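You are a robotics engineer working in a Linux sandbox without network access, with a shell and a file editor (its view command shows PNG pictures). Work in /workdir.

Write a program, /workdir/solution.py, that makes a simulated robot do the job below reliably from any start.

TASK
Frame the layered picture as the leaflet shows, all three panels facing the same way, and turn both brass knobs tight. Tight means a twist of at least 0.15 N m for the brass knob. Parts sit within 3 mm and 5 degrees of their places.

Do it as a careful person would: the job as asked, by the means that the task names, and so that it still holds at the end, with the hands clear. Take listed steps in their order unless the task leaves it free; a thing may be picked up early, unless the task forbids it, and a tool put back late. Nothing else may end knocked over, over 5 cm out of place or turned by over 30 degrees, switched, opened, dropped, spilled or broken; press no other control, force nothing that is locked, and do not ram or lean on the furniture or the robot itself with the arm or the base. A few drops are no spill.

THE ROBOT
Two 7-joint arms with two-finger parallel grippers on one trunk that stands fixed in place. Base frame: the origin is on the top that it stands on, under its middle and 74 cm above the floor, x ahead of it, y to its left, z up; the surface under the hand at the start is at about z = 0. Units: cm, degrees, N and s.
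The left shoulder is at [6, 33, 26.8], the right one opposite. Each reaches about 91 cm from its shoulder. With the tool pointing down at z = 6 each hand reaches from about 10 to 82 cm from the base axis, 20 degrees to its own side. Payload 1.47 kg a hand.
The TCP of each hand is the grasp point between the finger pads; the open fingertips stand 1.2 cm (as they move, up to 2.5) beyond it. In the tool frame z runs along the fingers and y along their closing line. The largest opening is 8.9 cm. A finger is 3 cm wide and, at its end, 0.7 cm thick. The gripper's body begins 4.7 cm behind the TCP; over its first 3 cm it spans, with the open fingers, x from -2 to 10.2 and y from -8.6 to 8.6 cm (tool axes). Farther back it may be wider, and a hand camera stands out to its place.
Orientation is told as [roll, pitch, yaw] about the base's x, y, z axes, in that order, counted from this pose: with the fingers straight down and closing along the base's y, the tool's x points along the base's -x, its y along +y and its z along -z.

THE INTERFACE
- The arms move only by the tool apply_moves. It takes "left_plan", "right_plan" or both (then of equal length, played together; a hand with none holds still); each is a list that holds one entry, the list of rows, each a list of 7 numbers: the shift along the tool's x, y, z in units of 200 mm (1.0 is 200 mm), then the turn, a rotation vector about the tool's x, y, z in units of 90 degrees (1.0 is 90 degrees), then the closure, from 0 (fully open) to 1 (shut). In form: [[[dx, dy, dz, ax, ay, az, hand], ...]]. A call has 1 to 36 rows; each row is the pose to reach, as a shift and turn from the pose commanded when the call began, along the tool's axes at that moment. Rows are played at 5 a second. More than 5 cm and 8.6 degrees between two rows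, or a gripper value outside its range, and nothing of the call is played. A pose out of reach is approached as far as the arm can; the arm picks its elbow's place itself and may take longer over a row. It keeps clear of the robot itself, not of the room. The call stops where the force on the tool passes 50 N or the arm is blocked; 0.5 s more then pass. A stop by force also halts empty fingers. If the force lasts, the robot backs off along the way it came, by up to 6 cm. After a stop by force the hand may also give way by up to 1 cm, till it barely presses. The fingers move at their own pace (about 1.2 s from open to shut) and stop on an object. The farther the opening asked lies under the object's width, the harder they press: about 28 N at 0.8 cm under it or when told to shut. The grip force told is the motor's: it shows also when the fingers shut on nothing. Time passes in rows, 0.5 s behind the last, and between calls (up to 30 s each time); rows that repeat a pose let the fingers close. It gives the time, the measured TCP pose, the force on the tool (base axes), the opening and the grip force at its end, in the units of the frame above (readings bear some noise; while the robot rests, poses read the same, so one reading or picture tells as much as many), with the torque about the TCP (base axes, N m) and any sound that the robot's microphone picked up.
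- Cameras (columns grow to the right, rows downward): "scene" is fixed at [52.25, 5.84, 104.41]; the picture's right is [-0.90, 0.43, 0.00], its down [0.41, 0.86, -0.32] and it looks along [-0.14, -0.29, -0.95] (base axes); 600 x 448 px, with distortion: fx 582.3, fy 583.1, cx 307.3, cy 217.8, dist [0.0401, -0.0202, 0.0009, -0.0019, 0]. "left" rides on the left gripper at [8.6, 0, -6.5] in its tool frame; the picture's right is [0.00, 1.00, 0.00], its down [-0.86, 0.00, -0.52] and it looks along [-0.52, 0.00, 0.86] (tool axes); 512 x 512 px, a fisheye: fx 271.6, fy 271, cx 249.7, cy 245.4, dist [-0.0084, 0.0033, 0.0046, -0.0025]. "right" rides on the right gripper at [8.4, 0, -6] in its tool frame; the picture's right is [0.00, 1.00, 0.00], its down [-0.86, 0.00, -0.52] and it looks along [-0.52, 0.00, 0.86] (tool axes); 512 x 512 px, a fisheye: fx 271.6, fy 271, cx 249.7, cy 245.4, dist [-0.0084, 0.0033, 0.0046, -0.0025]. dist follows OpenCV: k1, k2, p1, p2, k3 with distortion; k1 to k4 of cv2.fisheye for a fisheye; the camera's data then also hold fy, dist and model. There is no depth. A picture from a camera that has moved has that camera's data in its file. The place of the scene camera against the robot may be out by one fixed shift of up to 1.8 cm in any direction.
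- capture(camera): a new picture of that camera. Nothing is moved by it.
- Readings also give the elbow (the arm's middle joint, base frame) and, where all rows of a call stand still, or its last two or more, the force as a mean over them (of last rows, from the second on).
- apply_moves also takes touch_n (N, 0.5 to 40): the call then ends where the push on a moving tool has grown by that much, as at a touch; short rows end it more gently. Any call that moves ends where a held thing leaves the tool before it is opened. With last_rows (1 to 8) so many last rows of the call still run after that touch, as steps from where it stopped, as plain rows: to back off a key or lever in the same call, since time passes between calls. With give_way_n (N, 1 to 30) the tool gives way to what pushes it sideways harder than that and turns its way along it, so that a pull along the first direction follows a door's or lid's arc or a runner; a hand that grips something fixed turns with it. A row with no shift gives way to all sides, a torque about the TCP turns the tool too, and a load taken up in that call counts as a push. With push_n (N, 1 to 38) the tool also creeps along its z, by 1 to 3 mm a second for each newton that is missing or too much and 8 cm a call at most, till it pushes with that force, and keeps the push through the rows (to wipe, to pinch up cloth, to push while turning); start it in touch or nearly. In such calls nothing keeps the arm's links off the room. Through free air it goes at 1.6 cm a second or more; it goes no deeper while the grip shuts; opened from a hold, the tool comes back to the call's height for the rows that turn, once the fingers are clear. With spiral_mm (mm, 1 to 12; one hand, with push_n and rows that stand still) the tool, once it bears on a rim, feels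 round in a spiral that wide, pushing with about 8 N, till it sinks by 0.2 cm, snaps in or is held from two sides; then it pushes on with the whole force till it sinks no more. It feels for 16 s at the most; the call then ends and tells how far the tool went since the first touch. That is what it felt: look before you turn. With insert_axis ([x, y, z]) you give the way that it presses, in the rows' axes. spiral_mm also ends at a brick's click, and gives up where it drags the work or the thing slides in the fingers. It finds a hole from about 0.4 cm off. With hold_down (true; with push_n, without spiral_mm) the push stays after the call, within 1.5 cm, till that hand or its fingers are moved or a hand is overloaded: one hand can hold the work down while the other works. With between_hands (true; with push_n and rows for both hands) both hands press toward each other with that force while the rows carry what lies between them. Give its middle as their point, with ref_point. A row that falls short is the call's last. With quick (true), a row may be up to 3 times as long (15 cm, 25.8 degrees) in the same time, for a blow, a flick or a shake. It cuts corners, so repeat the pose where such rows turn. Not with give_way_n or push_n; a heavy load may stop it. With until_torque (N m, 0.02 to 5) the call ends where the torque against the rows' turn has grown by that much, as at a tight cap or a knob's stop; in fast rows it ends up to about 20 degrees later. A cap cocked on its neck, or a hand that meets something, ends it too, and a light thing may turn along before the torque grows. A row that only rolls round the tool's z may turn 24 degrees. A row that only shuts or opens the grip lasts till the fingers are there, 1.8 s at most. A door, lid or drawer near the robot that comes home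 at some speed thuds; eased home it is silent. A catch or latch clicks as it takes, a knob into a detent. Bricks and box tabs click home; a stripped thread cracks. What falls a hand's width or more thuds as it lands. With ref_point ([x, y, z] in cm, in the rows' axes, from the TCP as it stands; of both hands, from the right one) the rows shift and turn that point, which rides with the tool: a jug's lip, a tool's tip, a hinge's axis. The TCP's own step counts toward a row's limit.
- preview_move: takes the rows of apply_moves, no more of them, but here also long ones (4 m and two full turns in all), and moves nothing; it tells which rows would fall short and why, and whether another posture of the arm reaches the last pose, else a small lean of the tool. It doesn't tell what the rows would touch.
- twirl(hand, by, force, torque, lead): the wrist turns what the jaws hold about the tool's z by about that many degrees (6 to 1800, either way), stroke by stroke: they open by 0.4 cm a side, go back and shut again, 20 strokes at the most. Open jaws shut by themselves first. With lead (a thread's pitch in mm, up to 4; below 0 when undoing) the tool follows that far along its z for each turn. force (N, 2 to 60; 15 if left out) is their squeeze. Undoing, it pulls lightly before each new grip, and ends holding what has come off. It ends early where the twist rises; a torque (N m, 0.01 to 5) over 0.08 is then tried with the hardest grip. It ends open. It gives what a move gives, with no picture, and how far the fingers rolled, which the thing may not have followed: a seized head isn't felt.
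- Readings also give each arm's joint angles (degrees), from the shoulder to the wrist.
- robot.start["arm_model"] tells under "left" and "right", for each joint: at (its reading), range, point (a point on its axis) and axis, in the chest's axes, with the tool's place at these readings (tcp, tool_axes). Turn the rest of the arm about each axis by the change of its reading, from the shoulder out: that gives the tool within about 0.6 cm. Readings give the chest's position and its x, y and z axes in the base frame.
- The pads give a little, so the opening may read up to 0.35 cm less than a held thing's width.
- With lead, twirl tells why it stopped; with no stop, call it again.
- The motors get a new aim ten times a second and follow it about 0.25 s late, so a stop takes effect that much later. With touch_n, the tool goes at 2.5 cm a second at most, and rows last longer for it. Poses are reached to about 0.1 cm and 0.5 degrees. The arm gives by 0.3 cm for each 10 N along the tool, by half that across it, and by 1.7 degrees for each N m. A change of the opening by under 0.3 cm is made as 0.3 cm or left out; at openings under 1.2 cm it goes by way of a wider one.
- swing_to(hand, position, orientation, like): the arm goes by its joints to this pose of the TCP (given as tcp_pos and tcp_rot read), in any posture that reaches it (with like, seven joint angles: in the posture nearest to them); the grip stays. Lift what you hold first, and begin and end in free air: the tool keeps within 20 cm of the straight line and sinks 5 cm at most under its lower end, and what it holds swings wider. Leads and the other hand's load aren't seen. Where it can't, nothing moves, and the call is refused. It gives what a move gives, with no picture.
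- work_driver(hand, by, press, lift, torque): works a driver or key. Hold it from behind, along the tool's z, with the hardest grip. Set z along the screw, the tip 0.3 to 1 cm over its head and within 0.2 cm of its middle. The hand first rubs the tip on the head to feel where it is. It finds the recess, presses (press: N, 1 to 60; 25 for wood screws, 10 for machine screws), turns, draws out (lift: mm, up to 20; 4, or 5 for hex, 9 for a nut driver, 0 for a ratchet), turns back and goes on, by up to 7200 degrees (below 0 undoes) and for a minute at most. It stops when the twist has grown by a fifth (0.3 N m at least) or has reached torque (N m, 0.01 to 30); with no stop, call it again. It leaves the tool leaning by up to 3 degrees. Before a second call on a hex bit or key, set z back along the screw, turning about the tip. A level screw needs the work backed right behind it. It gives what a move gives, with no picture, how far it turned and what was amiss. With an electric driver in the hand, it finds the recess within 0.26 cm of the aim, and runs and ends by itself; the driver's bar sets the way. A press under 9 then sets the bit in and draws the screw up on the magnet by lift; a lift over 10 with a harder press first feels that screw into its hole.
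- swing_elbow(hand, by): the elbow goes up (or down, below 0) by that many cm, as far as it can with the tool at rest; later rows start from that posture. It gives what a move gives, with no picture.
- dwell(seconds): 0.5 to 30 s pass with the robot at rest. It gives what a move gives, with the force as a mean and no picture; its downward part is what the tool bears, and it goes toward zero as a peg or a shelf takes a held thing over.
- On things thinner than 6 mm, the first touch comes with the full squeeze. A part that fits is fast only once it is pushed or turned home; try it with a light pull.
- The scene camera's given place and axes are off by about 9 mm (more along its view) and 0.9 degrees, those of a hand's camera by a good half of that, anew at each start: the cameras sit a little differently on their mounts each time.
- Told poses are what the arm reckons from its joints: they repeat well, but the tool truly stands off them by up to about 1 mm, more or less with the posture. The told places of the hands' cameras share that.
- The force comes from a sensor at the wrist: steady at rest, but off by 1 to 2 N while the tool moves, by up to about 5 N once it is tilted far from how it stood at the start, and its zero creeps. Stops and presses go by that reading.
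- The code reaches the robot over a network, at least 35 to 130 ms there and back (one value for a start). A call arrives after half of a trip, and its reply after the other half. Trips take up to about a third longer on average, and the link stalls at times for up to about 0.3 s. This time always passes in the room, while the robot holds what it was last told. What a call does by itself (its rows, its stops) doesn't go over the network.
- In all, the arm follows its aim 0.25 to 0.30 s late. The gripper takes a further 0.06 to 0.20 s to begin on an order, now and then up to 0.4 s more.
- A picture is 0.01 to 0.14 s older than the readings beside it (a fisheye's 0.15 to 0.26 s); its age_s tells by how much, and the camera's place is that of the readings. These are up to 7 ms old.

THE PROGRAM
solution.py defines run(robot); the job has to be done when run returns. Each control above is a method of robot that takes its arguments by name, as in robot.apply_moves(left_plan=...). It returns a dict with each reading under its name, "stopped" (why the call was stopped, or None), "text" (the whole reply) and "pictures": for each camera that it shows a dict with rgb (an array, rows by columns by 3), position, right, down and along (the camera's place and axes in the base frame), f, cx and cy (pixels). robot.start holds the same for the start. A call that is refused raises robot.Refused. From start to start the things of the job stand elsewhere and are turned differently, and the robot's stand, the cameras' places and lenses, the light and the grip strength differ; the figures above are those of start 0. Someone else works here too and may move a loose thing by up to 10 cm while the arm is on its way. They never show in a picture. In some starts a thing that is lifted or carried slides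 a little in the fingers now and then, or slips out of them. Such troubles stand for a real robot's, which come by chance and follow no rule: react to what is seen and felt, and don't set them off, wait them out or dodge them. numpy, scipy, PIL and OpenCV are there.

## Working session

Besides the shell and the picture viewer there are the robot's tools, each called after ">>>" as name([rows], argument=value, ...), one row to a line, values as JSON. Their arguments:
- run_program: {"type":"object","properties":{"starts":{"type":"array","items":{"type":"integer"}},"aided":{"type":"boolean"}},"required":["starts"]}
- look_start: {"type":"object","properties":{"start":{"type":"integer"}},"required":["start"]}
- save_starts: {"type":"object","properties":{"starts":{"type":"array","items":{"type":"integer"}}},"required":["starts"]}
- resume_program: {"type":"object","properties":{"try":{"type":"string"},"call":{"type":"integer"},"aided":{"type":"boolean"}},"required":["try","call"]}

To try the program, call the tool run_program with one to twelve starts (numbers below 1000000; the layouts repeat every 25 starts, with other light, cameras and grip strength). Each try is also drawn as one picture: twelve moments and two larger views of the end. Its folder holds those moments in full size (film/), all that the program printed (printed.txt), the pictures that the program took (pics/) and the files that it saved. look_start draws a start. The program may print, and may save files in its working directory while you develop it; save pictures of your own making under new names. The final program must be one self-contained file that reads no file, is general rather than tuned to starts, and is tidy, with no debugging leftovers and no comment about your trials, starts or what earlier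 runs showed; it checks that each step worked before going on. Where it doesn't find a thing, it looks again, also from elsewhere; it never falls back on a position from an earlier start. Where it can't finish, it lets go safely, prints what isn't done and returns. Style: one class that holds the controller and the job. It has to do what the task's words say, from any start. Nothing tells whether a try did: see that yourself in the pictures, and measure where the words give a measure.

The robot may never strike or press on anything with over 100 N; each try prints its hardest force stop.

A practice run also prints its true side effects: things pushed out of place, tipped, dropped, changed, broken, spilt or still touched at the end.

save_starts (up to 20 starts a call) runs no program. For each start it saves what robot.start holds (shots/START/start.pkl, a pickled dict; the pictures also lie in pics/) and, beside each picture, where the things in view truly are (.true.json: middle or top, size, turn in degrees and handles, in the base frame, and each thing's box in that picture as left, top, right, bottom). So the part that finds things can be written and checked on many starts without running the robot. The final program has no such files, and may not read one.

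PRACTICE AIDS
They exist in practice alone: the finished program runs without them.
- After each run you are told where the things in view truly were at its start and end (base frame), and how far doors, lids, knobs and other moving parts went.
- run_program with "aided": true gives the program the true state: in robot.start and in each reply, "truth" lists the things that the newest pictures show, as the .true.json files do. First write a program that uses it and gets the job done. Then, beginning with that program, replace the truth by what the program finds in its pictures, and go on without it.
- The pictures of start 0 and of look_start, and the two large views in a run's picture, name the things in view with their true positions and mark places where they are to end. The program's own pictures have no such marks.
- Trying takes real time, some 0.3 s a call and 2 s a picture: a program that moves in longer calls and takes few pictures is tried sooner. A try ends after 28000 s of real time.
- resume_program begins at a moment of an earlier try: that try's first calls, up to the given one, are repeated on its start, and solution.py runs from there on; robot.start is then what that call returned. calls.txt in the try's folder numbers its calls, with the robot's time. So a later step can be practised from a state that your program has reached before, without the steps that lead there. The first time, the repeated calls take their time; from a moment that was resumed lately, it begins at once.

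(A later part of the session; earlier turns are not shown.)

View /workdir/v/a.png

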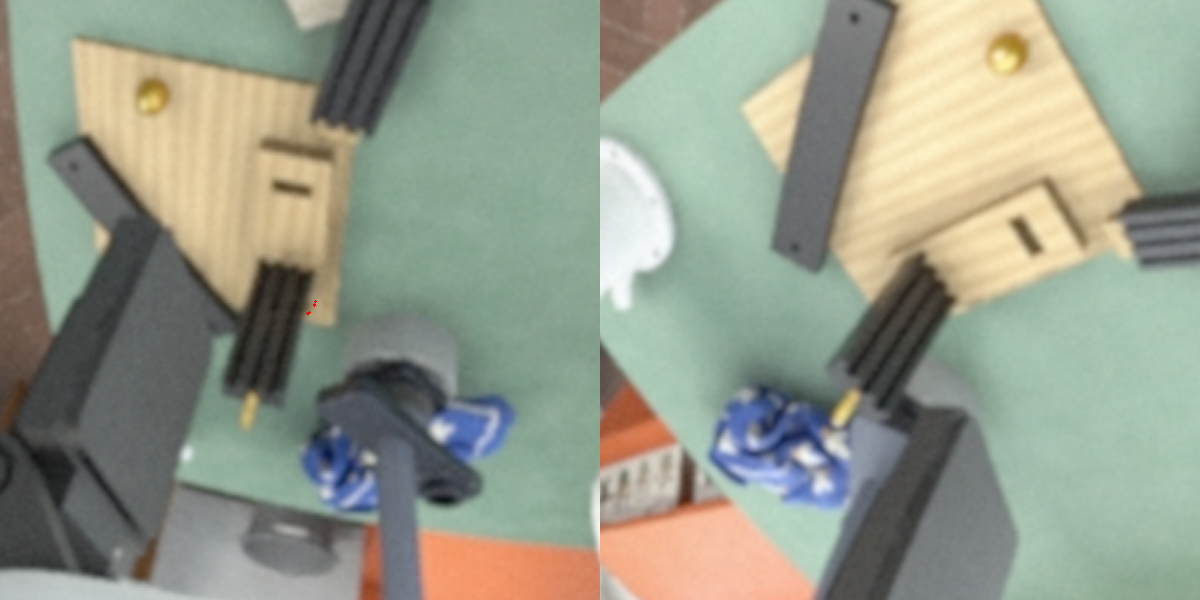

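```bash
cd /workdir && wc -l src/* && cat src/1_base.py
```

```text
  693 src/1_base.py
  326 src/2_motion.py
  323 src/3_vision.py
  157 src/4_job.py
  302 src/5_skills.py
 1801 total
"""Frames the layered picture: two posts, three panels, the rail and two brass knobs.

Lengths are in cm, angles in degrees, and poses are 4 x 4 matrices in the base frame.
"""
import contextlib
import itertools
from types import SimpleNamespace as Record

import cv2
import numpy as np
from scipy.spatial.transform import Rotation

X, Y, Z = np.eye(3)


# ---------------------------------------------------------------- geometry

def unit(v):
    return v / np.maximum(np.linalg.norm(v, axis=-1, keepdims=True), 1e-9)


def shift(x=0.0, y=0.0, z=0.0):
    pose = np.eye(4)
    pose[:3, 3] = x, y, z
    return pose


def turn(axis, degrees):
    """The turn about the axis 'x', 'y' or 'z'; an array of angles gives an array of poses."""
    angle = np.radians(degrees)
    i, j = {'x': (1, 2), 'y': (2, 0), 'z': (0, 1)}[axis]
    pose = np.tile(np.eye(4), np.shape(angle) + (1, 1))
    pose[..., i, i] = pose[..., j, j] = np.cos(angle)
    pose[..., j, i] = np.sin(angle)
    pose[..., i, j] = -np.sin(angle)
    return pose


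def make_pose(position, axes):
    pose = shift(*position)
    pose[:3, :3] = axes
    return pose


def pose_along(position, z_axis, x_hint):
    """The pose with the given z axis whose x axis is as near to the hint as can be."""
    z_axis = unit(z_axis)
    y_axis = unit(np.cross(z_axis, x_hint + np.array([1e-5, 2e-5, 3e-5])))
    return make_pose(position, np.column_stack([np.cross(y_axis, z_axis), y_axis, z_axis]))


def flat_pose(x, y, z, yaw):
    return shift(x, y, z) @ turn('z', yaw)


def inverse(pose):
    return np.linalg.inv(pose)


def place(pose, points):
    return np.asarray(points, float) @ pose[:3, :3].T + pose[:3, 3]


def twist(step):
    """The pose for a shift and a rotation vector."""
    return make_pose(step[:3], Rotation.from_rotvec(step[3:], degrees=True).as_matrix())


def step_between(a, b):
    """The shift and rotation vector, in the axes of pose a, that lead to pose b."""
    change = inverse(a) @ b
    return np.r_[change[:3, 3], Rotation.from_matrix(change[:3, :3]).as_rotvec(degrees=True)]


def apart(a, b):
    """The distance and the angle between two poses."""
    step = step_between(a, b)
    return np.linalg.norm(step[:3]), np.linalg.norm(step[3:])


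def angle_between(a, b):
    return np.degrees(np.arccos(np.clip(np.sum(unit(a) * unit(b), axis=-1), -1, 1)))


def ramp(value, zero, one):
    return np.clip((value - zero) / (one - zero), 0, 1)


def boxes(*ranges):
    """Boxes as rows of centre (3), axes (9) and half sizes (3), from their x, y and z ranges."""
    ranges = np.array(ranges, float).reshape(-1, 3, 2)
    axes = np.tile(np.eye(3).ravel(), (len(ranges), 1))
    return np.hstack([ranges.mean(2), axes, np.ptp(ranges, axis=2) / 2])


def unpack(solid):
    return solid[..., :3], solid[..., 3:12].reshape(solid.shape[:-1] + (3, 3)), solid[..., 12:]


def place_boxes(pose, solid):
    """The boxes moved by a pose, or by each of an array of poses."""
    centre, axes, half = unpack(solid)
    centre = centre @ np.swapaxes(pose[..., :3, :3], -1, -2) + pose[..., None, :3, 3]
    axes = (pose[..., None, :3, :3] @ axes).reshape(centre.shape[:-1] + (9,))
    return np.concatenate([centre, axes, np.broadcast_to(half, centre.shape)], -1)


def cylinder(radius, height):
    """An upright cylinder, made up of boxes."""
    box = boxes(-0.92 * radius, 0.92 * radius, -0.39 * radius, 0.39 * radius, 0, height)
    return place_boxes(turn('z', np.arange(0, 180, 45)), box)[:, 0]


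def grown(solid, by):
    return solid + np.r_[np.zeros(12), np.full(3, by)]


def corners(solid):
    centre, axes, half = unpack(solid)
    signs = np.array(list(itertools.product((-1, 1), repeat=3)))
    return centre[..., None, :] + (signs * half[..., None, :]) @ np.swapaxes(axes, -1, -2)


def lowest(solid):
    centre, axes, half = unpack(solid)
    return (centre[..., 2] - np.sum(np.abs(axes[..., 2, :]) * half, -1)).min(-1)


def clearance(moving, fixed, enough=4.0):
    """The least gap, up to `enough`, between each set of moving boxes and the fixed boxes."""
    gaps = np.full(len(moving), float(enough))
    centre, _, half = unpack(moving)
    radius = np.linalg.norm(half, axis=-1)
    for middle, frame, size in zip(*unpack(fixed)):
        local = (centre - middle) @ frame
        outside = np.linalg.norm(np.maximum(np.abs(local) - size, 0), axis=-1)
        near = np.nonzero((outside - radius < gaps[:, None]) & (gaps[:, None] > -1))
        if not len(near[0]):
            continue
        _, axes, extent = unpack(moving[near])
        axes = frame.T @ axes
        own = np.swapaxes(axes, 1, 2)
        crossed = unit(np.cross(np.eye(3)[None, :, None], own[:, None]).reshape(-1, 9, 3) + 1e-7)
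        tests = np.concatenate([np.broadcast_to(np.eye(3), own.shape), own, crossed], 1)
        gap = (np.abs(tests @ local[near][:, :, None]) - np.abs(tests @ axes) @ extent[:, :, None])
        np.minimum.at(gaps, near[0], (gap[..., 0] - np.abs(tests) @ size).max(1))
    return gaps


def hidden(points, eye, solid):
    """Which of the points lie behind or inside one of the boxes, as seen from the eye."""
    centre, _, half = unpack(solid)
    middle = points.mean(0)
    sight = eye - middle
    share = np.clip((centre - middle) @ sight / (sight @ sight), 0, 1)
    aside = np.linalg.norm(centre - middle - share[:, None] * sight, axis=1)
    spread = np.linalg.norm(points - middle, axis=1).max()
    centre, axes, half = unpack(solid[aside < np.linalg.norm(half, axis=1) + spread * (1 - share)])
    start = (points - centre[:, None]) @ axes
    ray = (eye - points) @ axes + 1e-9
    first, second = (-half[:, None] - start) / ray, (half[:, None] - start) / ray
    enter, leave = np.minimum(first, second).max(2), np.maximum(first, second).min(2)
    return ((enter < leave) & (leave > 0) & (leave < 1)).any(0)


# ---------------------------------------------------------------- the robot's build

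HANDS = ('right', 'left')
OTHER = {'right': 'left', 'left': 'right'}
SHOULDER = {'right': np.array([6.0, -33.0, 26.8]), 'left': np.array([6.0, 33.0, 26.8])}
SENSE = {'right': np.ones(7), 'left': np.array([-1.0, 1, -1, 1, -1, 1, -1])}
JOINT_LOW = np.array([-175.0, -116, -175, 27, -175, -95, -175])
JOINT_HIGH = np.array([175.0, 118, 175, 181, 175, 178, 175])
UPPER_ARM = np.array([5.25, 0, 29.3])
FOREARM = np.array([-7.75, 0, 34.25])
WRIST_TO_TCP = np.array([-7.6, 0, 24.68])
TOOL_DOWN = turn('y', 180)
ROW_UNITS = (20, 20, 20, 90, 90, 90)
FULL_OPENING = 8.9
PAD_MIDDLE = 1.5
HAND_CAMERA = (8.6, 0, -6.7)
LINKS = (boxes((-4.8, 4.8, -7, 7, 4, 20), (-3, 9.5, -7, 7, 20, 34)),
         boxes((-11.5, 3, -8, 8, -4, 15), (-11.7, -3.8, -5, 5, 15, 37)),
         boxes((-4, 4, -6, 6, -4, 4), (-11.6, -3.6, -4, 4, -4.5, 6)))
TRUNK = np.vstack([place_boxes(shift(-0.4), cylinder(4.85, 4.3)),
                   boxes((-4.6, 4, -2.2, 2.2, 4, 7.5), (-9.8, 7.2, -2.9, 2.9, 7.2, 11)),
                   place_boxes(shift(0, 0, 10) @ turn('y', -14), boxes(-2.5, 2.5, -2, 2, 0, 90))])


def fingertip(opening):
    """How far the fingertips stand beyond the TCP."""
    return np.sqrt(30.25 - (opening / 2 - 0.9) ** 2) - 2.99


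def gripper_boxes(opening):
    """The gripper in the tool frame: two pads, two fingers, four links, the body, the camera."""
    tip, side = fingertip(opening), opening / 2
    limbs = [(1.5, side, side + 0.7, tip - 4.2, tip), (1.3, side + 0.1, side + 1.35, tip - 5.4, tip - 1.1),
             (1.0, side + 0.3, side + 3.2, tip - 7.2, tip - 4.7),
             (0.9, side + 2.5, 5.35 + 0.73 * side, tip - 9.2, tip - 6.0)]
    fingers = [(-x, x, s * y0, s * y1, z0, z1) for x, y0, y1, z0, z1 in limbs for s in (1, -1)]
    return boxes(*fingers, (-2.4, 2.4, -5.3, 5.3, -8.5, -4.7), (-3.7, 3.7, -5, 5, -19, -8.5),
                 (-5.8, -3, -1.8, 1.8, -12.2, -8.2), (3, 8, -0.6, 0.6, -12.6, -8.8),
                 (7.4, 10.8, -1.6, 1.6, -9.8, -6.0))


def link_poses(hand, joints):
    """The poses of the upper arm, the forearm, the wrist and the tool for arrays of joint angles."""
    q = np.moveaxis(np.asarray(joints, float) * SENSE[hand], -1, 0)
    upper = shift(*SHOULDER[hand]) @ turn('z', q[0]) @ turn('y', q[1]) @ turn('z', q[2])
    fore = upper @ shift(*UPPER_ARM) @ turn('y', q[3])
    wrist = fore @ shift(*FOREARM) @ turn('z', q[4]) @ turn('y', q[5])
    return upper, fore, wrist, wrist @ shift(*WRIST_TO_TCP) @ turn('z', 180 + q[6])


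def arm_boxes(hand, joints):
    """The moving links: upper arm (two boxes), forearm (two) and wrist (two)."""
    return np.concatenate([place_boxes(pose, link) for pose, link in zip(link_poses(hand, joints), LINKS)], -2)


def column_boxes(hand):
    """The arm's foot, column and shoulder."""
    rest = boxes((-5.5, 5.5, -5.5, 5.5, 0, 1), (-9, 0, -2.5, 2.5, 0, 7), (-5.5, 5.5, -5.5, 5.5, 20, 32))
    return place_boxes(shift(*SHOULDER[hand][:2]), np.vstack([cylinder(4.9, 21), rest]))


def keep_out(hand, shoulder):
    """The room round an arm's column, with this radius at the shoulder, that the robot lets no gripper into."""
    zone = np.vstack([cylinder(8.2, 10), cylinder(6.8, 22), place_boxes(shift(z=22), cylinder(shoulder, 11))])
    return place_boxes(shift(*SHOULDER[hand][:2]), zone)


def all_postures(hand, tools, step):
    """Inverse kinematics over a sweep of the last joint: the tool's index and the joint angles."""
    roll = np.arange(-168, 168.1, step)
    wrist = tools[:, None, :3, :3] @ turn('z', 180 - roll)[:, :3, :3]
    reach = tools[:, None, :3, 3] - SHOULDER[hand] - wrist @ WRIST_TO_TCP
    upper, fore = np.linalg.norm(UPPER_ARM), np.linalg.norm(FOREARM)
    bend = (np.sum(reach ** 2, -1) - upper ** 2 - fore ** 2) / (2 * upper * fore)
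    index, which = np.nonzero(np.abs(bend) < 0.97)
    wrist, reach, roll = wrist[index, which], unit(reach[index, which]), roll[which]
    elbow = np.degrees(np.arccos(bend[index, which])) + angle_between(UPPER_ARM, FOREARM)
    bent = turn('y', elbow)[:, :3, :3]
    local = unit(UPPER_ARM + bent @ FOREARM)
    a, b = np.sum(reach * wrist[:, :, 2], 1), -np.sum(reach * wrist[:, :, 0], 1)
    cosine = np.sum(local * bent[:, :, 2], 1) / np.hypot(a, b)
    keep = np.repeat(np.nonzero(np.abs(cosine) < 1)[0], 2)
    index, wrist, reach, bent, local = (v[keep] for v in (index, wrist, reach, bent, local))
    pitch = np.arctan2(b, a)[keep] + np.resize([1, -1], len(keep)) * np.arccos(cosine[keep])
    along = np.cos(pitch)[:, None] * wrist[:, :, 2] - np.sin(pitch)[:, None] * wrist[:, :, 0]

    def frame(u, v):
        normal = unit(np.cross(u, v))
        return np.stack([u, normal, np.cross(u, normal)], 2)

    arm = frame(reach, along) @ np.swapaxes(frame(local, bent[:, :, 2]), 1, 2)
    rest = np.swapaxes(arm @ bent, 1, 2) @ wrist
    lean = np.where(arm[:, 2, 0] < 0, 1, -1)
    joints = np.degrees(np.column_stack([
        np.arctan2(lean * arm[:, 1, 2], lean * arm[:, 0, 2]), lean * np.arccos(np.clip(arm[:, 2, 2], -1, 1)),
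        np.arctan2(lean * arm[:, 2, 1], -lean * arm[:, 2, 0]), np.radians(elbow[keep]),
        np.arctan2(-rest[:, 0, 1], rest[:, 1, 1]), pitch, np.radians(roll[keep])]))
    joints = (joints * SENSE[hand] + 180) % 360 - 180
    inside = joint_room(joints).min(1) > 5
    return index[inside], joints[inside]


def joint_room(joints):
    return np.minimum(joints - JOINT_LOW, JOINT_HIGH - joints)


def follow(hand, joints, tools):
    """The postures next to the given ones that reach the tool poses, and which of them do."""
    scale = np.array([20, 20, 20, 1])
    for _ in range(4):
        poses = link_poses(hand, joints[:, None] + 0.01 * np.eye(8, 7, -1))[3]
        slopes = 100 * ((poses[:, 1:] - poses[:, :1]) * scale).reshape(-1, 7, 16)
        miss = ((tools - poses[:, 0]) * scale).reshape(-1, 16, 1)
        change = np.linalg.solve(slopes @ np.swapaxes(slopes, 1, 2) + 1e-4 * np.eye(7), slopes @ miss)
        joints = joints + np.clip(change[..., 0], -15, 15)
    return joints, (np.abs(miss).max((1, 2)) < 0.1) & (joint_room(joints).min(1) > 4)


def strain(joints):
    """How awkward the postures are."""
    return ((joints[:, 2] / 50) ** 2 + 0.3 * (joints[:, 4] / 90) ** 2 + 0.5 * ramp(joints[:, 5], 20, -10)
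            + np.sum(ramp(joint_room(joints), 30, 5) ** 2, 1))


def self_clearance(hand, joints, gripper):
    """The least gap that an arm, with these boxes in its tool frame, leaves to itself and its column."""
    upper, fore, wrist, tool = link_poses(hand, joints)
    gripper = place_boxes(tool, gripper)
    end = np.concatenate([place_boxes(wrist, LINKS[2]), gripper], 1)
    return np.min([clearance(np.concatenate([place_boxes(fore, LINKS[1]), end], 1), column_boxes(hand)),
                   clearance(gripper[:, :len(gripper_boxes(0))], keep_out(hand, 6.8)),
                   clearance(place_boxes(inverse(upper), end), LINKS[0]),
                   clearance(place_boxes(inverse(fore), gripper), LINKS[1]) + 2], 0)


# ---------------------------------------------------------------- the things' shapes

# What tells a surface from its surroundings: weights of the logarithms of red, green and blue.
NONE, ANY, BLACK, PALE, BRASS, WOOD, GREEN, BLUE, PINK = range(9)
CONTRAST = np.array([[0, 0, 0], [0, 0, 0], [-0.3, -0.5, -0.2], [0.7, 0, 0.5], [0.7, 0.1, -0.8],
                     [1.0, 0.3, -0.7], [-0.6, 0.4, -0.5], [-0.7, 0, 0.7], [0.7, -1.4, 0.7]])

PLINTH_TOP = 2.8
SOCKET = 9.7
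POST_HEIGHT = 12.5
STUD_TOP = 15.1
TENON = 1.5
GROOVE_PITCH = 1.4
RAIL_HEIGHT = 1.6
PANEL_HALF = 9.05
RACK_FLOOR = 1.0
RACK_TOP = 2.4
RACK_PITCH = 5.25
SLOTS = np.array([flat_pose(0, k * RACK_PITCH, RACK_FLOOR, yaw) for k in (-1, 0, 1) for yaw in (0, 180)])
PLAY = np.array([0.08, 0.15, 0, 1.0, 0.2, 0.5])
THREAD_MM = 1.0
TIGHT_NM = 0.25
KNOB_BASE = -1.2
KNOB_PROFILE = np.array([(1.08, -1.2), (1.28, -0.94), (1.28, 0.1), (1.06, 0.58), (0.93, 0.84),
                         (0.75, 1.04), (0.52, 1.19), (0.27, 1.27), (0, 1.3)])


def panel_top(name, x):
    """The height of a panel's upper edge along its length."""
    mean, swing, crest, wave = {'meadow': (4.9, 0.5, 0, 9.05), 'hills': (7.5, 1.3, -4.3, 13.6),
                                'sky': (12.4, 0, 0, 1)}[name]
    return mean + swing * np.cos(2 * np.pi * (x - crest) / wave)


def edge(a, b, first, second, outline, crease, spacing=0.8, weight=1.0):
    """Samples of the edge between two faces: point, direction, the faces' normals, the contrast
    where it is an outline, the contrast where both faces are seen, and the length it stands for."""
    a, b = np.array(a, float), np.array(b, float)
    length = np.linalg.norm(b - a)
    count = max(1, round(length / spacing))
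    points = a + ((np.arange(count) + 0.5) / count)[:, None] * (b - a)
    rest = np.r_[unit(b - a), first, second, outline, crease, weight * length / count]
    return np.hstack([points, np.tile(rest, (count, 1))])


def box_edges(ranges, outline, crease, spacing=0.8, skip=None, top=None):
< truncated lines 354-412 >
...L_HALF, PANEL_HALF, 25)
    rim = [(-PANEL_HALF, 0)] + list(zip(xs, panel_top(name, xs))) + [(PANEL_HALF, 0), (-PANEL_HALF, 0)]
    rows = []
    for (x0, z0), (x1, z1) in zip(rim, rim[1:]):
        out = unit(np.array([z0 - z1, 0, x1 - x0]))
        rows += [edge((x0, -0.2, z0), (x1, -0.2, z1), -Y, out, WOOD if out[2] > 0.5 else ANY, paint),
                 edge((x0, 0.2, z0), (x1, 0.2, z1), Y, out, *((WOOD, BLACK) if out[2] > 0.5 else (BRASS, NONE)))]
    for x, end in ((PANEL_HALF, X), (-PANEL_HALF, -X)):
        for z, face in ((panel_top(name, x), Z), (0, -Z)):
            rows.append(edge((x, -0.1, z), (x, 0.1, z), face, end, BRASS, PALE, 0.07, 20))
    stride = 24 if name == 'sky' else 3
    slices = [boxes(a, b, -0.2, 0.2, 0, panel_top(name, np.linspace(a, b, 5)).min())
              for a, b in zip(xs[::stride], xs[stride::stride])]
    ridge = np.column_stack([xs, 0 * xs, panel_top(name, xs) - 0.04])[::2] if name == 'hills' else []
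    slices += [place_boxes(pose_along(a, b - a, Y), boxes(-0.2, 0.2, -1, 0, 0, np.linalg.norm(b - a)))
               for a, b in zip(ridge, ridge[1:])]
    return Record(solid=np.vstack(slices), edges=np.vstack(rows))


def leaflet_shape():
    lean, sheet = shift(0, -9.7, 0.4) @ turn('x', -30), (-21, 21, 0, 0.2, 0, 30.2)
    rows = box_edges(sheet, PALE, NONE, 3)
    rows[:, :12] = (rows[:, :12].reshape(-1, 3) @ lean[:3, :3].T).reshape(-1, 12)
    rows[:, :3] += lean[:3, 3]
    prop = boxes((-19, 19, -9, 9.7, 0, 0.5), (-17, 17, -2, 9, 0, 12), (-17, 17, 3.5, 7, 12, 22))
    return Record(solid=np.vstack([place_boxes(lean, boxes(sheet)), prop]), edges=rows)


def stand_shape(base, block):
    return Record(solid=boxes(base, block), edges=np.vstack(
        [box_edges(base, BRASS, NONE, 1.5, top=PALE), box_edges(block, NONE, NONE, 1.5, -Z, PALE)]))


def round_edges(kind, eye):
    """The outlines of the round shapes, which depend on where they are seen from."""
    if kind == 'post':
        side = unit(np.cross(Z, eye))
        far, top = np.cross(Z, side), STUD_TOP * Z
        return [edge(0.3 * s + (POST_HEIGHT + 0.2) * Z, 0.3 * s + top - 0.2 * Z, s - far, s + far,
                     BRASS, NONE, 0.45, 2) for s in (side, -side)] + [
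            edge(top + 0.24 * s - 0.05 * side, top + 0.24 * s + 0.05 * side, Z, s, BRASS, NONE, 1, 10)
            for s in (far, -far)]
    if kind != 'knob':
        return []
    frame = pose_along(np.zeros(3), eye, X)
    sight, out = frame[:3, 2], unit(place(frame, circle(0, 0, 1, 32)))
    normal = unit(out + sight * 1.25 / np.linalg.norm(eye))
    radial = unit(normal * (1, 1, 0))
    extent = np.column_stack([np.sum(normal * radial, 1), normal[:, 2]]) @ KNOB_PROFILE.T
    radius, height = KNOB_PROFILE[extent.argmax(1)].T
    outline = np.hstack([radial * radius[:, None] + Z * height[:, None], np.cross(sight, out),
                         normal + sight, normal - sight, np.tile([BRASS, NONE, 0.3], (len(out), 1))])
    return [outline] + ([hole_edges(circle(0, KNOB_BASE, 0.33)[::-1], -Z, ANY, weight=1)]
                        if sight[2] < -0.45 else [])


PANELS = ('meadow', 'hills', 'sky')
STEPS = ('post', 'post', *PANELS, 'rail', 'knob', 'knob')
SHAPES = {
    'plinth': plinth_shape(), 'post': post_shape(), 'rail': rail_shape(), 'leaflet': leaflet_shape(),
    'meadow': panel_shape('meadow', GREEN), 'hills': panel_shape('hills', BLUE), 'sky': panel_shape('sky', PINK),
    'knob': Record(solid=boxes((-1.15, 1.15, -1.15, 1.15, KNOB_BASE, 0.3), (-0.7, 0.7, -0.7, 0.7, 0, 1.15)),
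                   edges=np.zeros((0, 15))),
    'board': stand_shape((-12.5, 12.5, -11, 11, 0, 0.8), (-7.5, 7.5, 4.25, 9.75, 0.8, 2.6)),
    'rack': stand_shape((-10.75, 10.75, -8, 8, 0, RACK_FLOOR), (-10, 10, -7.25, 7.25, RACK_FLOOR, RACK_TOP)),
}


def new_thing(kind, pose, base=None):
    """A thing may sit in a base, or be in a hand, which holds it at a pose in the tool frame."""
    return Record(kind=kind, pose=pose, base=base, hand=None, hold=None, misses=0, failed=[],
                  tight=False, done=False)


def in_rack(thing):
    return thing.base is not None and thing.base.kind == 'rack'


def slot_of(panel):
    """The pose that a panel in the rack has if it stands upright."""
    return min(panel.base.pose @ SLOTS, key=lambda pose: sum(apart(pose, panel.pose)))


def solid_of(thing):
    return place_boxes(thing.pose, SHAPES[thing.kind].solid)


def middle_of(thing):
    points = corners(SHAPES[thing.kind].solid).reshape(-1, 3)
    return place(thing.pose, (points.min(0) + points.max(0)) / 2)


# ---------------------------------------------------------------- grasps

SPINS = turn('z', np.arange(0, 360, 30))


def new_grasp(point, side, lean, depth, width, cost, slide=0.0, exact=True):
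    """A grasp from above, turned by `side` and leaned about the closing line, whose fingertips
    stand `depth` beyond the point. Its pose is the tool's in the frame of the thing. Only an exact
    one will do for fitting the thing into the frame."""
    pose = (shift(*point) @ turn('z', side) @ TOOL_DOWN @ turn('y', lean)
            @ shift(slide, 0, depth - fingertip(width)))
    opening = width + (0.9 if width < 1 else 1.4)
    return Record(pose=pose, width=width, opening=opening, cost=cost, exact=exact,
                  solid=np.vstack([gripper_boxes(opening), gripper_boxes(width)[:2]]))


def post_grasps():
    for side, lean, height in itertools.product((0, 90, 180, 270), range(-105, 106, 15), (10.5, 8.5, 6)):
        width = 2.0 if side % 180 else 4.6
        cost = abs(lean) / 150 + 0.6 * (lean > 20) + 0.2 * (width < 3) + 0.1 * abs(height - 9)
        yield new_grasp((0.2, 0, height), side, lean, 1.5, width, cost)
        if abs(lean) >= 30 and width > 3:
            depth = (0.7 - 1.5 * abs(np.cos(np.radians(lean)))) / abs(np.sin(np.radians(lean)))
            yield new_grasp((0.2, 0, height), side, lean, depth, width, cost + 0.8 - 0.4 * depth)


def panel_grasps(name):
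    """A panel's pose in the fingers can be seen only if the camera looks at its end from outside."""
    for side, lean, x, overlap in itertools.product((0, 180), range(-50, 51, 10), np.arange(-6, 6.1, 0.75), (1.5, 2.7)):
        cost = abs(lean) / 40 + abs(x) / 4 + 0.8 * (2.7 - overlap)
        grasp = new_grasp((x, 0, panel_top(name, x) - overlap + 1), side, lean, 1.0, 0.4, cost)
        grasp.exact = abs(place(grasp.pose, HAND_CAMERA)[0]) > PANEL_HALF + 1.5
        yield grasp


def rail_grasps():
    for side, lean, x in itertools.product((0, 180), range(-45, 46, 15), (0, -2, 2, -4, 4, -6, 6)):
        depth = (0.5 - 1.5 * abs(np.sin(np.radians(lean)))) / np.cos(np.radians(lean))
        yield new_grasp((x, 0, 0), side, lean, depth, 4.6, abs(lean) / 40 + abs(x) / 4)


def knob_grasps():
    """The more of the knob's fluted side lies well within the pads, the better."""
    yield new_grasp((0, 0, -0.9), 0, 0, 0, 2.55, 0)
    flute = np.linspace(-0.94, 0.1, 7)[:, None] * Z
    for lean, slide, depth in itertools.product(range(-165, 181, 15), (-0.8, -0.4, 0, 0.4, 0.8), (0.1, 0.4, 0.75)):
        grasp = new_grasp((0, 0, -0.5), 0, lean, depth, 2.55, 0, slide, False)
        x, _, z = place(inverse(grasp.pose), flute).T
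        cover = ramp(np.minimum(fingertip(2.55) - z, 1.5 - np.abs(x)), 0, 0.5).mean()
        grasp.cost = 0.5 + abs(slide) / 2 + 4 * (1 - cover)
        if cover > 0.35:
            yield grasp
    # In a tight corner it is taken like a ball, from any side.
    for tilt, lean, (slide, depth) in itertools.product((-60, -30, 30, 60, 90), range(-165, 181, 15),
                                                        ((0, 0.8), (0, 0.35), (-0.7, 0.5), (0.7, 0.5))):
        grasp = new_grasp((0, 0, 0), 0, lean, depth, 2.75, 7 + abs(slide) - 2 * depth, slide, False)
        grasp.pose = shift(z=-0.15) @ turn('x', tilt) @ grasp.pose
        yield grasp


def usable_grasps(kind, grasps):
    """Those of the grasps in which only the fingers are near the thing."""
    grasps = list(grasps)
    bodies = np.array([place_boxes(grasp.pose, grasp.solid[8:13]) for grasp in grasps])
    return list(itertools.compress(grasps, clearance(bodies, SHAPES[kind].solid) > 0.5))


GRASPS = {kind: usable_grasps(kind, grasps) for kind, grasps in [
    ('post', post_grasps()), ('rail', rail_grasps()), ('knob', knob_grasps()),
    *[(name, panel_grasps(name)) for name in PANELS]]}


def new_spot(base, poses, depth=0.0, drops=(0,), costs=0.0, final=False):
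    """A place for a thing: the poses it may have there, in the frame of a base or of the room, how
    deep it sits, the heights from which it may be let go, and what speaks against each pose."""
    return Record(base=base, poses=[shift(z=drop) @ pose for drop in drops for pose in poses], depth=depth,
                  drops=np.repeat(drops, len(poses)), final=final,
                  costs=(2 * np.sqrt(drops)[:, None] + np.broadcast_to(costs, len(poses))).ravel())


def knob_spot(ground, tilt):
    """A place on the ground for a knob whose axis is to rest at this tilt. If it is set down
    somewhat askew, it settles by itself."""
    askew = np.array([0, 15, 30] * 2)
    poses = [ground @ shift(z=(KNOB_PROFILE @ (abs(tilted[0, 2]), -tilted[2, 2])).max()) @ spin @ tilted
             for tilted in turn('y', (tilt + askew) * np.repeat([1, -1], 3)) for spin in SPINS]
    return new_spot(None, poses, costs=np.repeat(askew / 40, len(SPINS)))


def spot_pose(spot, pose):
    return pose if spot.base is None else spot.base.pose @ pose


def cheapest(options, complaint):
    if not options:
        raise RuntimeError(complaint)
    return min(options, key=lambda option: option.cost)


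def way_out(tools, depth):
    """The poses through which the tool leaves with a thing that sits so deep: up, then away."""
    risen = shift(z=depth + 0.7) @ tools
    return risen, shift(z=4) @ risen if depth else risen @ shift(z=-6)


# ---------------------------------------------------------------- pictures

# Where the survey looks from: hand, distance and bearing from its shoulder, height, turn of the tool.
SURVEY = (('right', 46, -48, 40, -40), ('left', 46, -50, 40, 0), ('left', 34, -60, 40, 60),
          ('left', 34, -35, 40, 30), ('right', 60, -38, 36, 0), ('right', 60, -15, 36, 0),
          ('right', 36, -25, 40, 100), ('right', 42, 25, 40, 0), ('right', 32, 0, 40, -30))
CELL = 0.5
GRID = np.stack(np.meshgrid(np.arange(-25, 105, CELL), np.arange(-105, 45, CELL)), -1).astype(np.float32)

# How far a fit may move a thing: three shifts and three turns, as standard deviations.
LOOSE = (1.0, 1.0, 0.6, 8.0, 8.0, 10.0)
FLAT = (1.5, 1.5, 0.01, 0.02, 0.02, 10.0)
GRIPPED = (0.8, 0.05, 0.8, 1.0, 8.0, 1.0)
LEVEL = (0.5, 0.08, 0.01, 1.0, 0.05, 1.0)
SLOTTED = (0.08, 0.04, 0.01, 1.5, 0.03, 0.2)
KNOWN = (0.07, 0.07, 0.05, 0.3, 0.4, 0.3)


def project(lens, camera, points):
    """The pixels at which a fisheye camera at the given pose sees the points."""
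    local = (points - camera[:3, 3].astype(points.dtype)) @ camera[:3, :3].astype(points.dtype)
    aside = np.hypot(local[..., 0], local[..., 1]) + 1e-9
    angle = np.minimum(np.arctan2(aside, local[..., 2]), 1.4)
    k, square = [float(v) for v in lens['dist']], angle * angle
    scale = angle * (1 + square * (k[0] + square * (k[1] + square * (k[2] + square * k[3])))) / aside
    return np.stack([lens['cx'] + lens['f'] * scale * local[..., 0],
                     lens['cy'] + lens['fy'] * scale * local[..., 1]], -1)


def sample(image, pixels, how=cv2.INTER_LINEAR):
    """The image's values at a list or a table of pixels; 0 outside."""
    values = cv2.remap(image, np.array(pixels, np.float32, ndmin=3), None, how)
    return values[0] if pixels.ndim == 2 else values


def materials(rgb):
    """How much each pixel looks like each material, with the table top as the colour reference."""
    image = cv2.GaussianBlur(rgb.astype(np.float32), (0, 0), 0.8) + 4
    r, g, b = np.moveaxis(image, 2, 0)
    top = (g * g > 1.22 * r * b) & (g > b) & (g > r) & (r > 0.55 * g) & (b > 0.6 * g) & (g > 45)
    tone = np.log(image / (np.percentile(image[top], 65, axis=0) if top.sum() > 500 else (118, 145, 122)))
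    light, red, blue = tone[..., 1], tone[..., 0] - tone[..., 1], tone[..., 2] - tone[..., 1]
    table = ramp(np.hypot(red, blue), 0.13, 0.07) * ramp(light, -1.25, -0.95)
    floor = ramp(red, 0.33, 0.39) * ramp(np.abs(blue), 0.12, 0.08) * ramp(light, -1.2, -1.0)
    grey = ramp(blue, 0.08, 0.12) * ramp(red, 0.36, 0.3) * ramp(light, -0.15, -0.35)
    found = dict(
        table=table, floor=floor,
        black=np.maximum(grey, ramp(light, -0.8, -1.05) * (1 - table) * (1 - floor))
        * ramp(blue, 0.4, 0.3) * ramp(blue, -0.45, -0.3),
        pale=ramp(np.abs(red - 0.26), 0.11, 0.07) * ramp(np.abs(blue - 0.05), 0.12, 0.08) * ramp(light, -0.4, -0.2),
        wood=ramp(red, 0.27, 0.33) * ramp(blue, -0.08, -0.14) * ramp(blue, -0.48, -0.38) * ramp(light, -1.2, -1),
        brass=ramp(red, 0.15, 0.27) * ramp(red, 0.85, 0.75) * ramp(blue, -0.35, -0.45),
        meadow=ramp(red, 0.3, 0.2) * ramp(blue, -0.25, -0.4),
        hills=ramp(blue, 0.35, 0.5),
        sky=ramp(red, 0.42, 0.5) * ramp(blue, 0.06, 0.12))
    return {name: (255 * share).astype(np.uint8) for name, share in found.items()}


def patch_kernel(patches, yaw, cell):
    """A filter that sums the weighted means over rectangles (weight, x, y, length, width)."""
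    reach = int(max(np.hypot(abs(x) + a / 2, abs(y) + b / 2) for _, x, y, a, b in patches) / cell) + 1
    steps = np.arange(-reach, reach + 1) * cell
    local = np.stack(np.meshgrid(steps, steps), -1) @ turn('z', yaw)[:2, :2]
    kernel = np.zeros(local.shape[:2], np.float32)
    for weight, x, y, length, width in patches:
        inside = ramp((np.abs(local - (x, y)) - (length / 2, width / 2)).max(-1), cell / 2, -cell / 2)
        kernel += weight * inside / inside.sum()
    return kernel


def framed(length, width, rim=1.5, weight=0.6):
    """A rectangle that counts for a match, within a frame that counts against it."""
    x, y = (length + rim) / 2 + 0.5, (width + rim) / 2 + 0.5
    return [(1, 0, 0, length, width)] + [patch for s in (1, -1) for patch in (
        (-weight / 4, s * x, 0, rim, width), (-weight / 4, 0, s * y, length, rim))]


def best_matches(layers, yaws, least, count, thin=1, spacing=3.0):
    """The best places (x, y, yaw) for patterns of patches on plan maps."""
    grid = GRID[::thin, ::thin]
    scores = np.array([sum(cv2.filter2D(plan[::thin, ::thin], -1, patch_kernel(patches, yaw, CELL * thin),
                                        borderType=cv2.BORDER_CONSTANT) for plan, patches in layers)
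                       for yaw in yaws])
    best, which = scores.max(0), scores.argmax(0)
    found = []
    while len(found) < count and best.max() > least:
        cell = np.unravel_index(best.argmax(), best.shape)
        found.append((*grid[cell].astype(float), yaws[which[cell]]))
        best[np.linalg.norm(grid - grid[cell], axis=-1) < spacing] = -1
    return found
```

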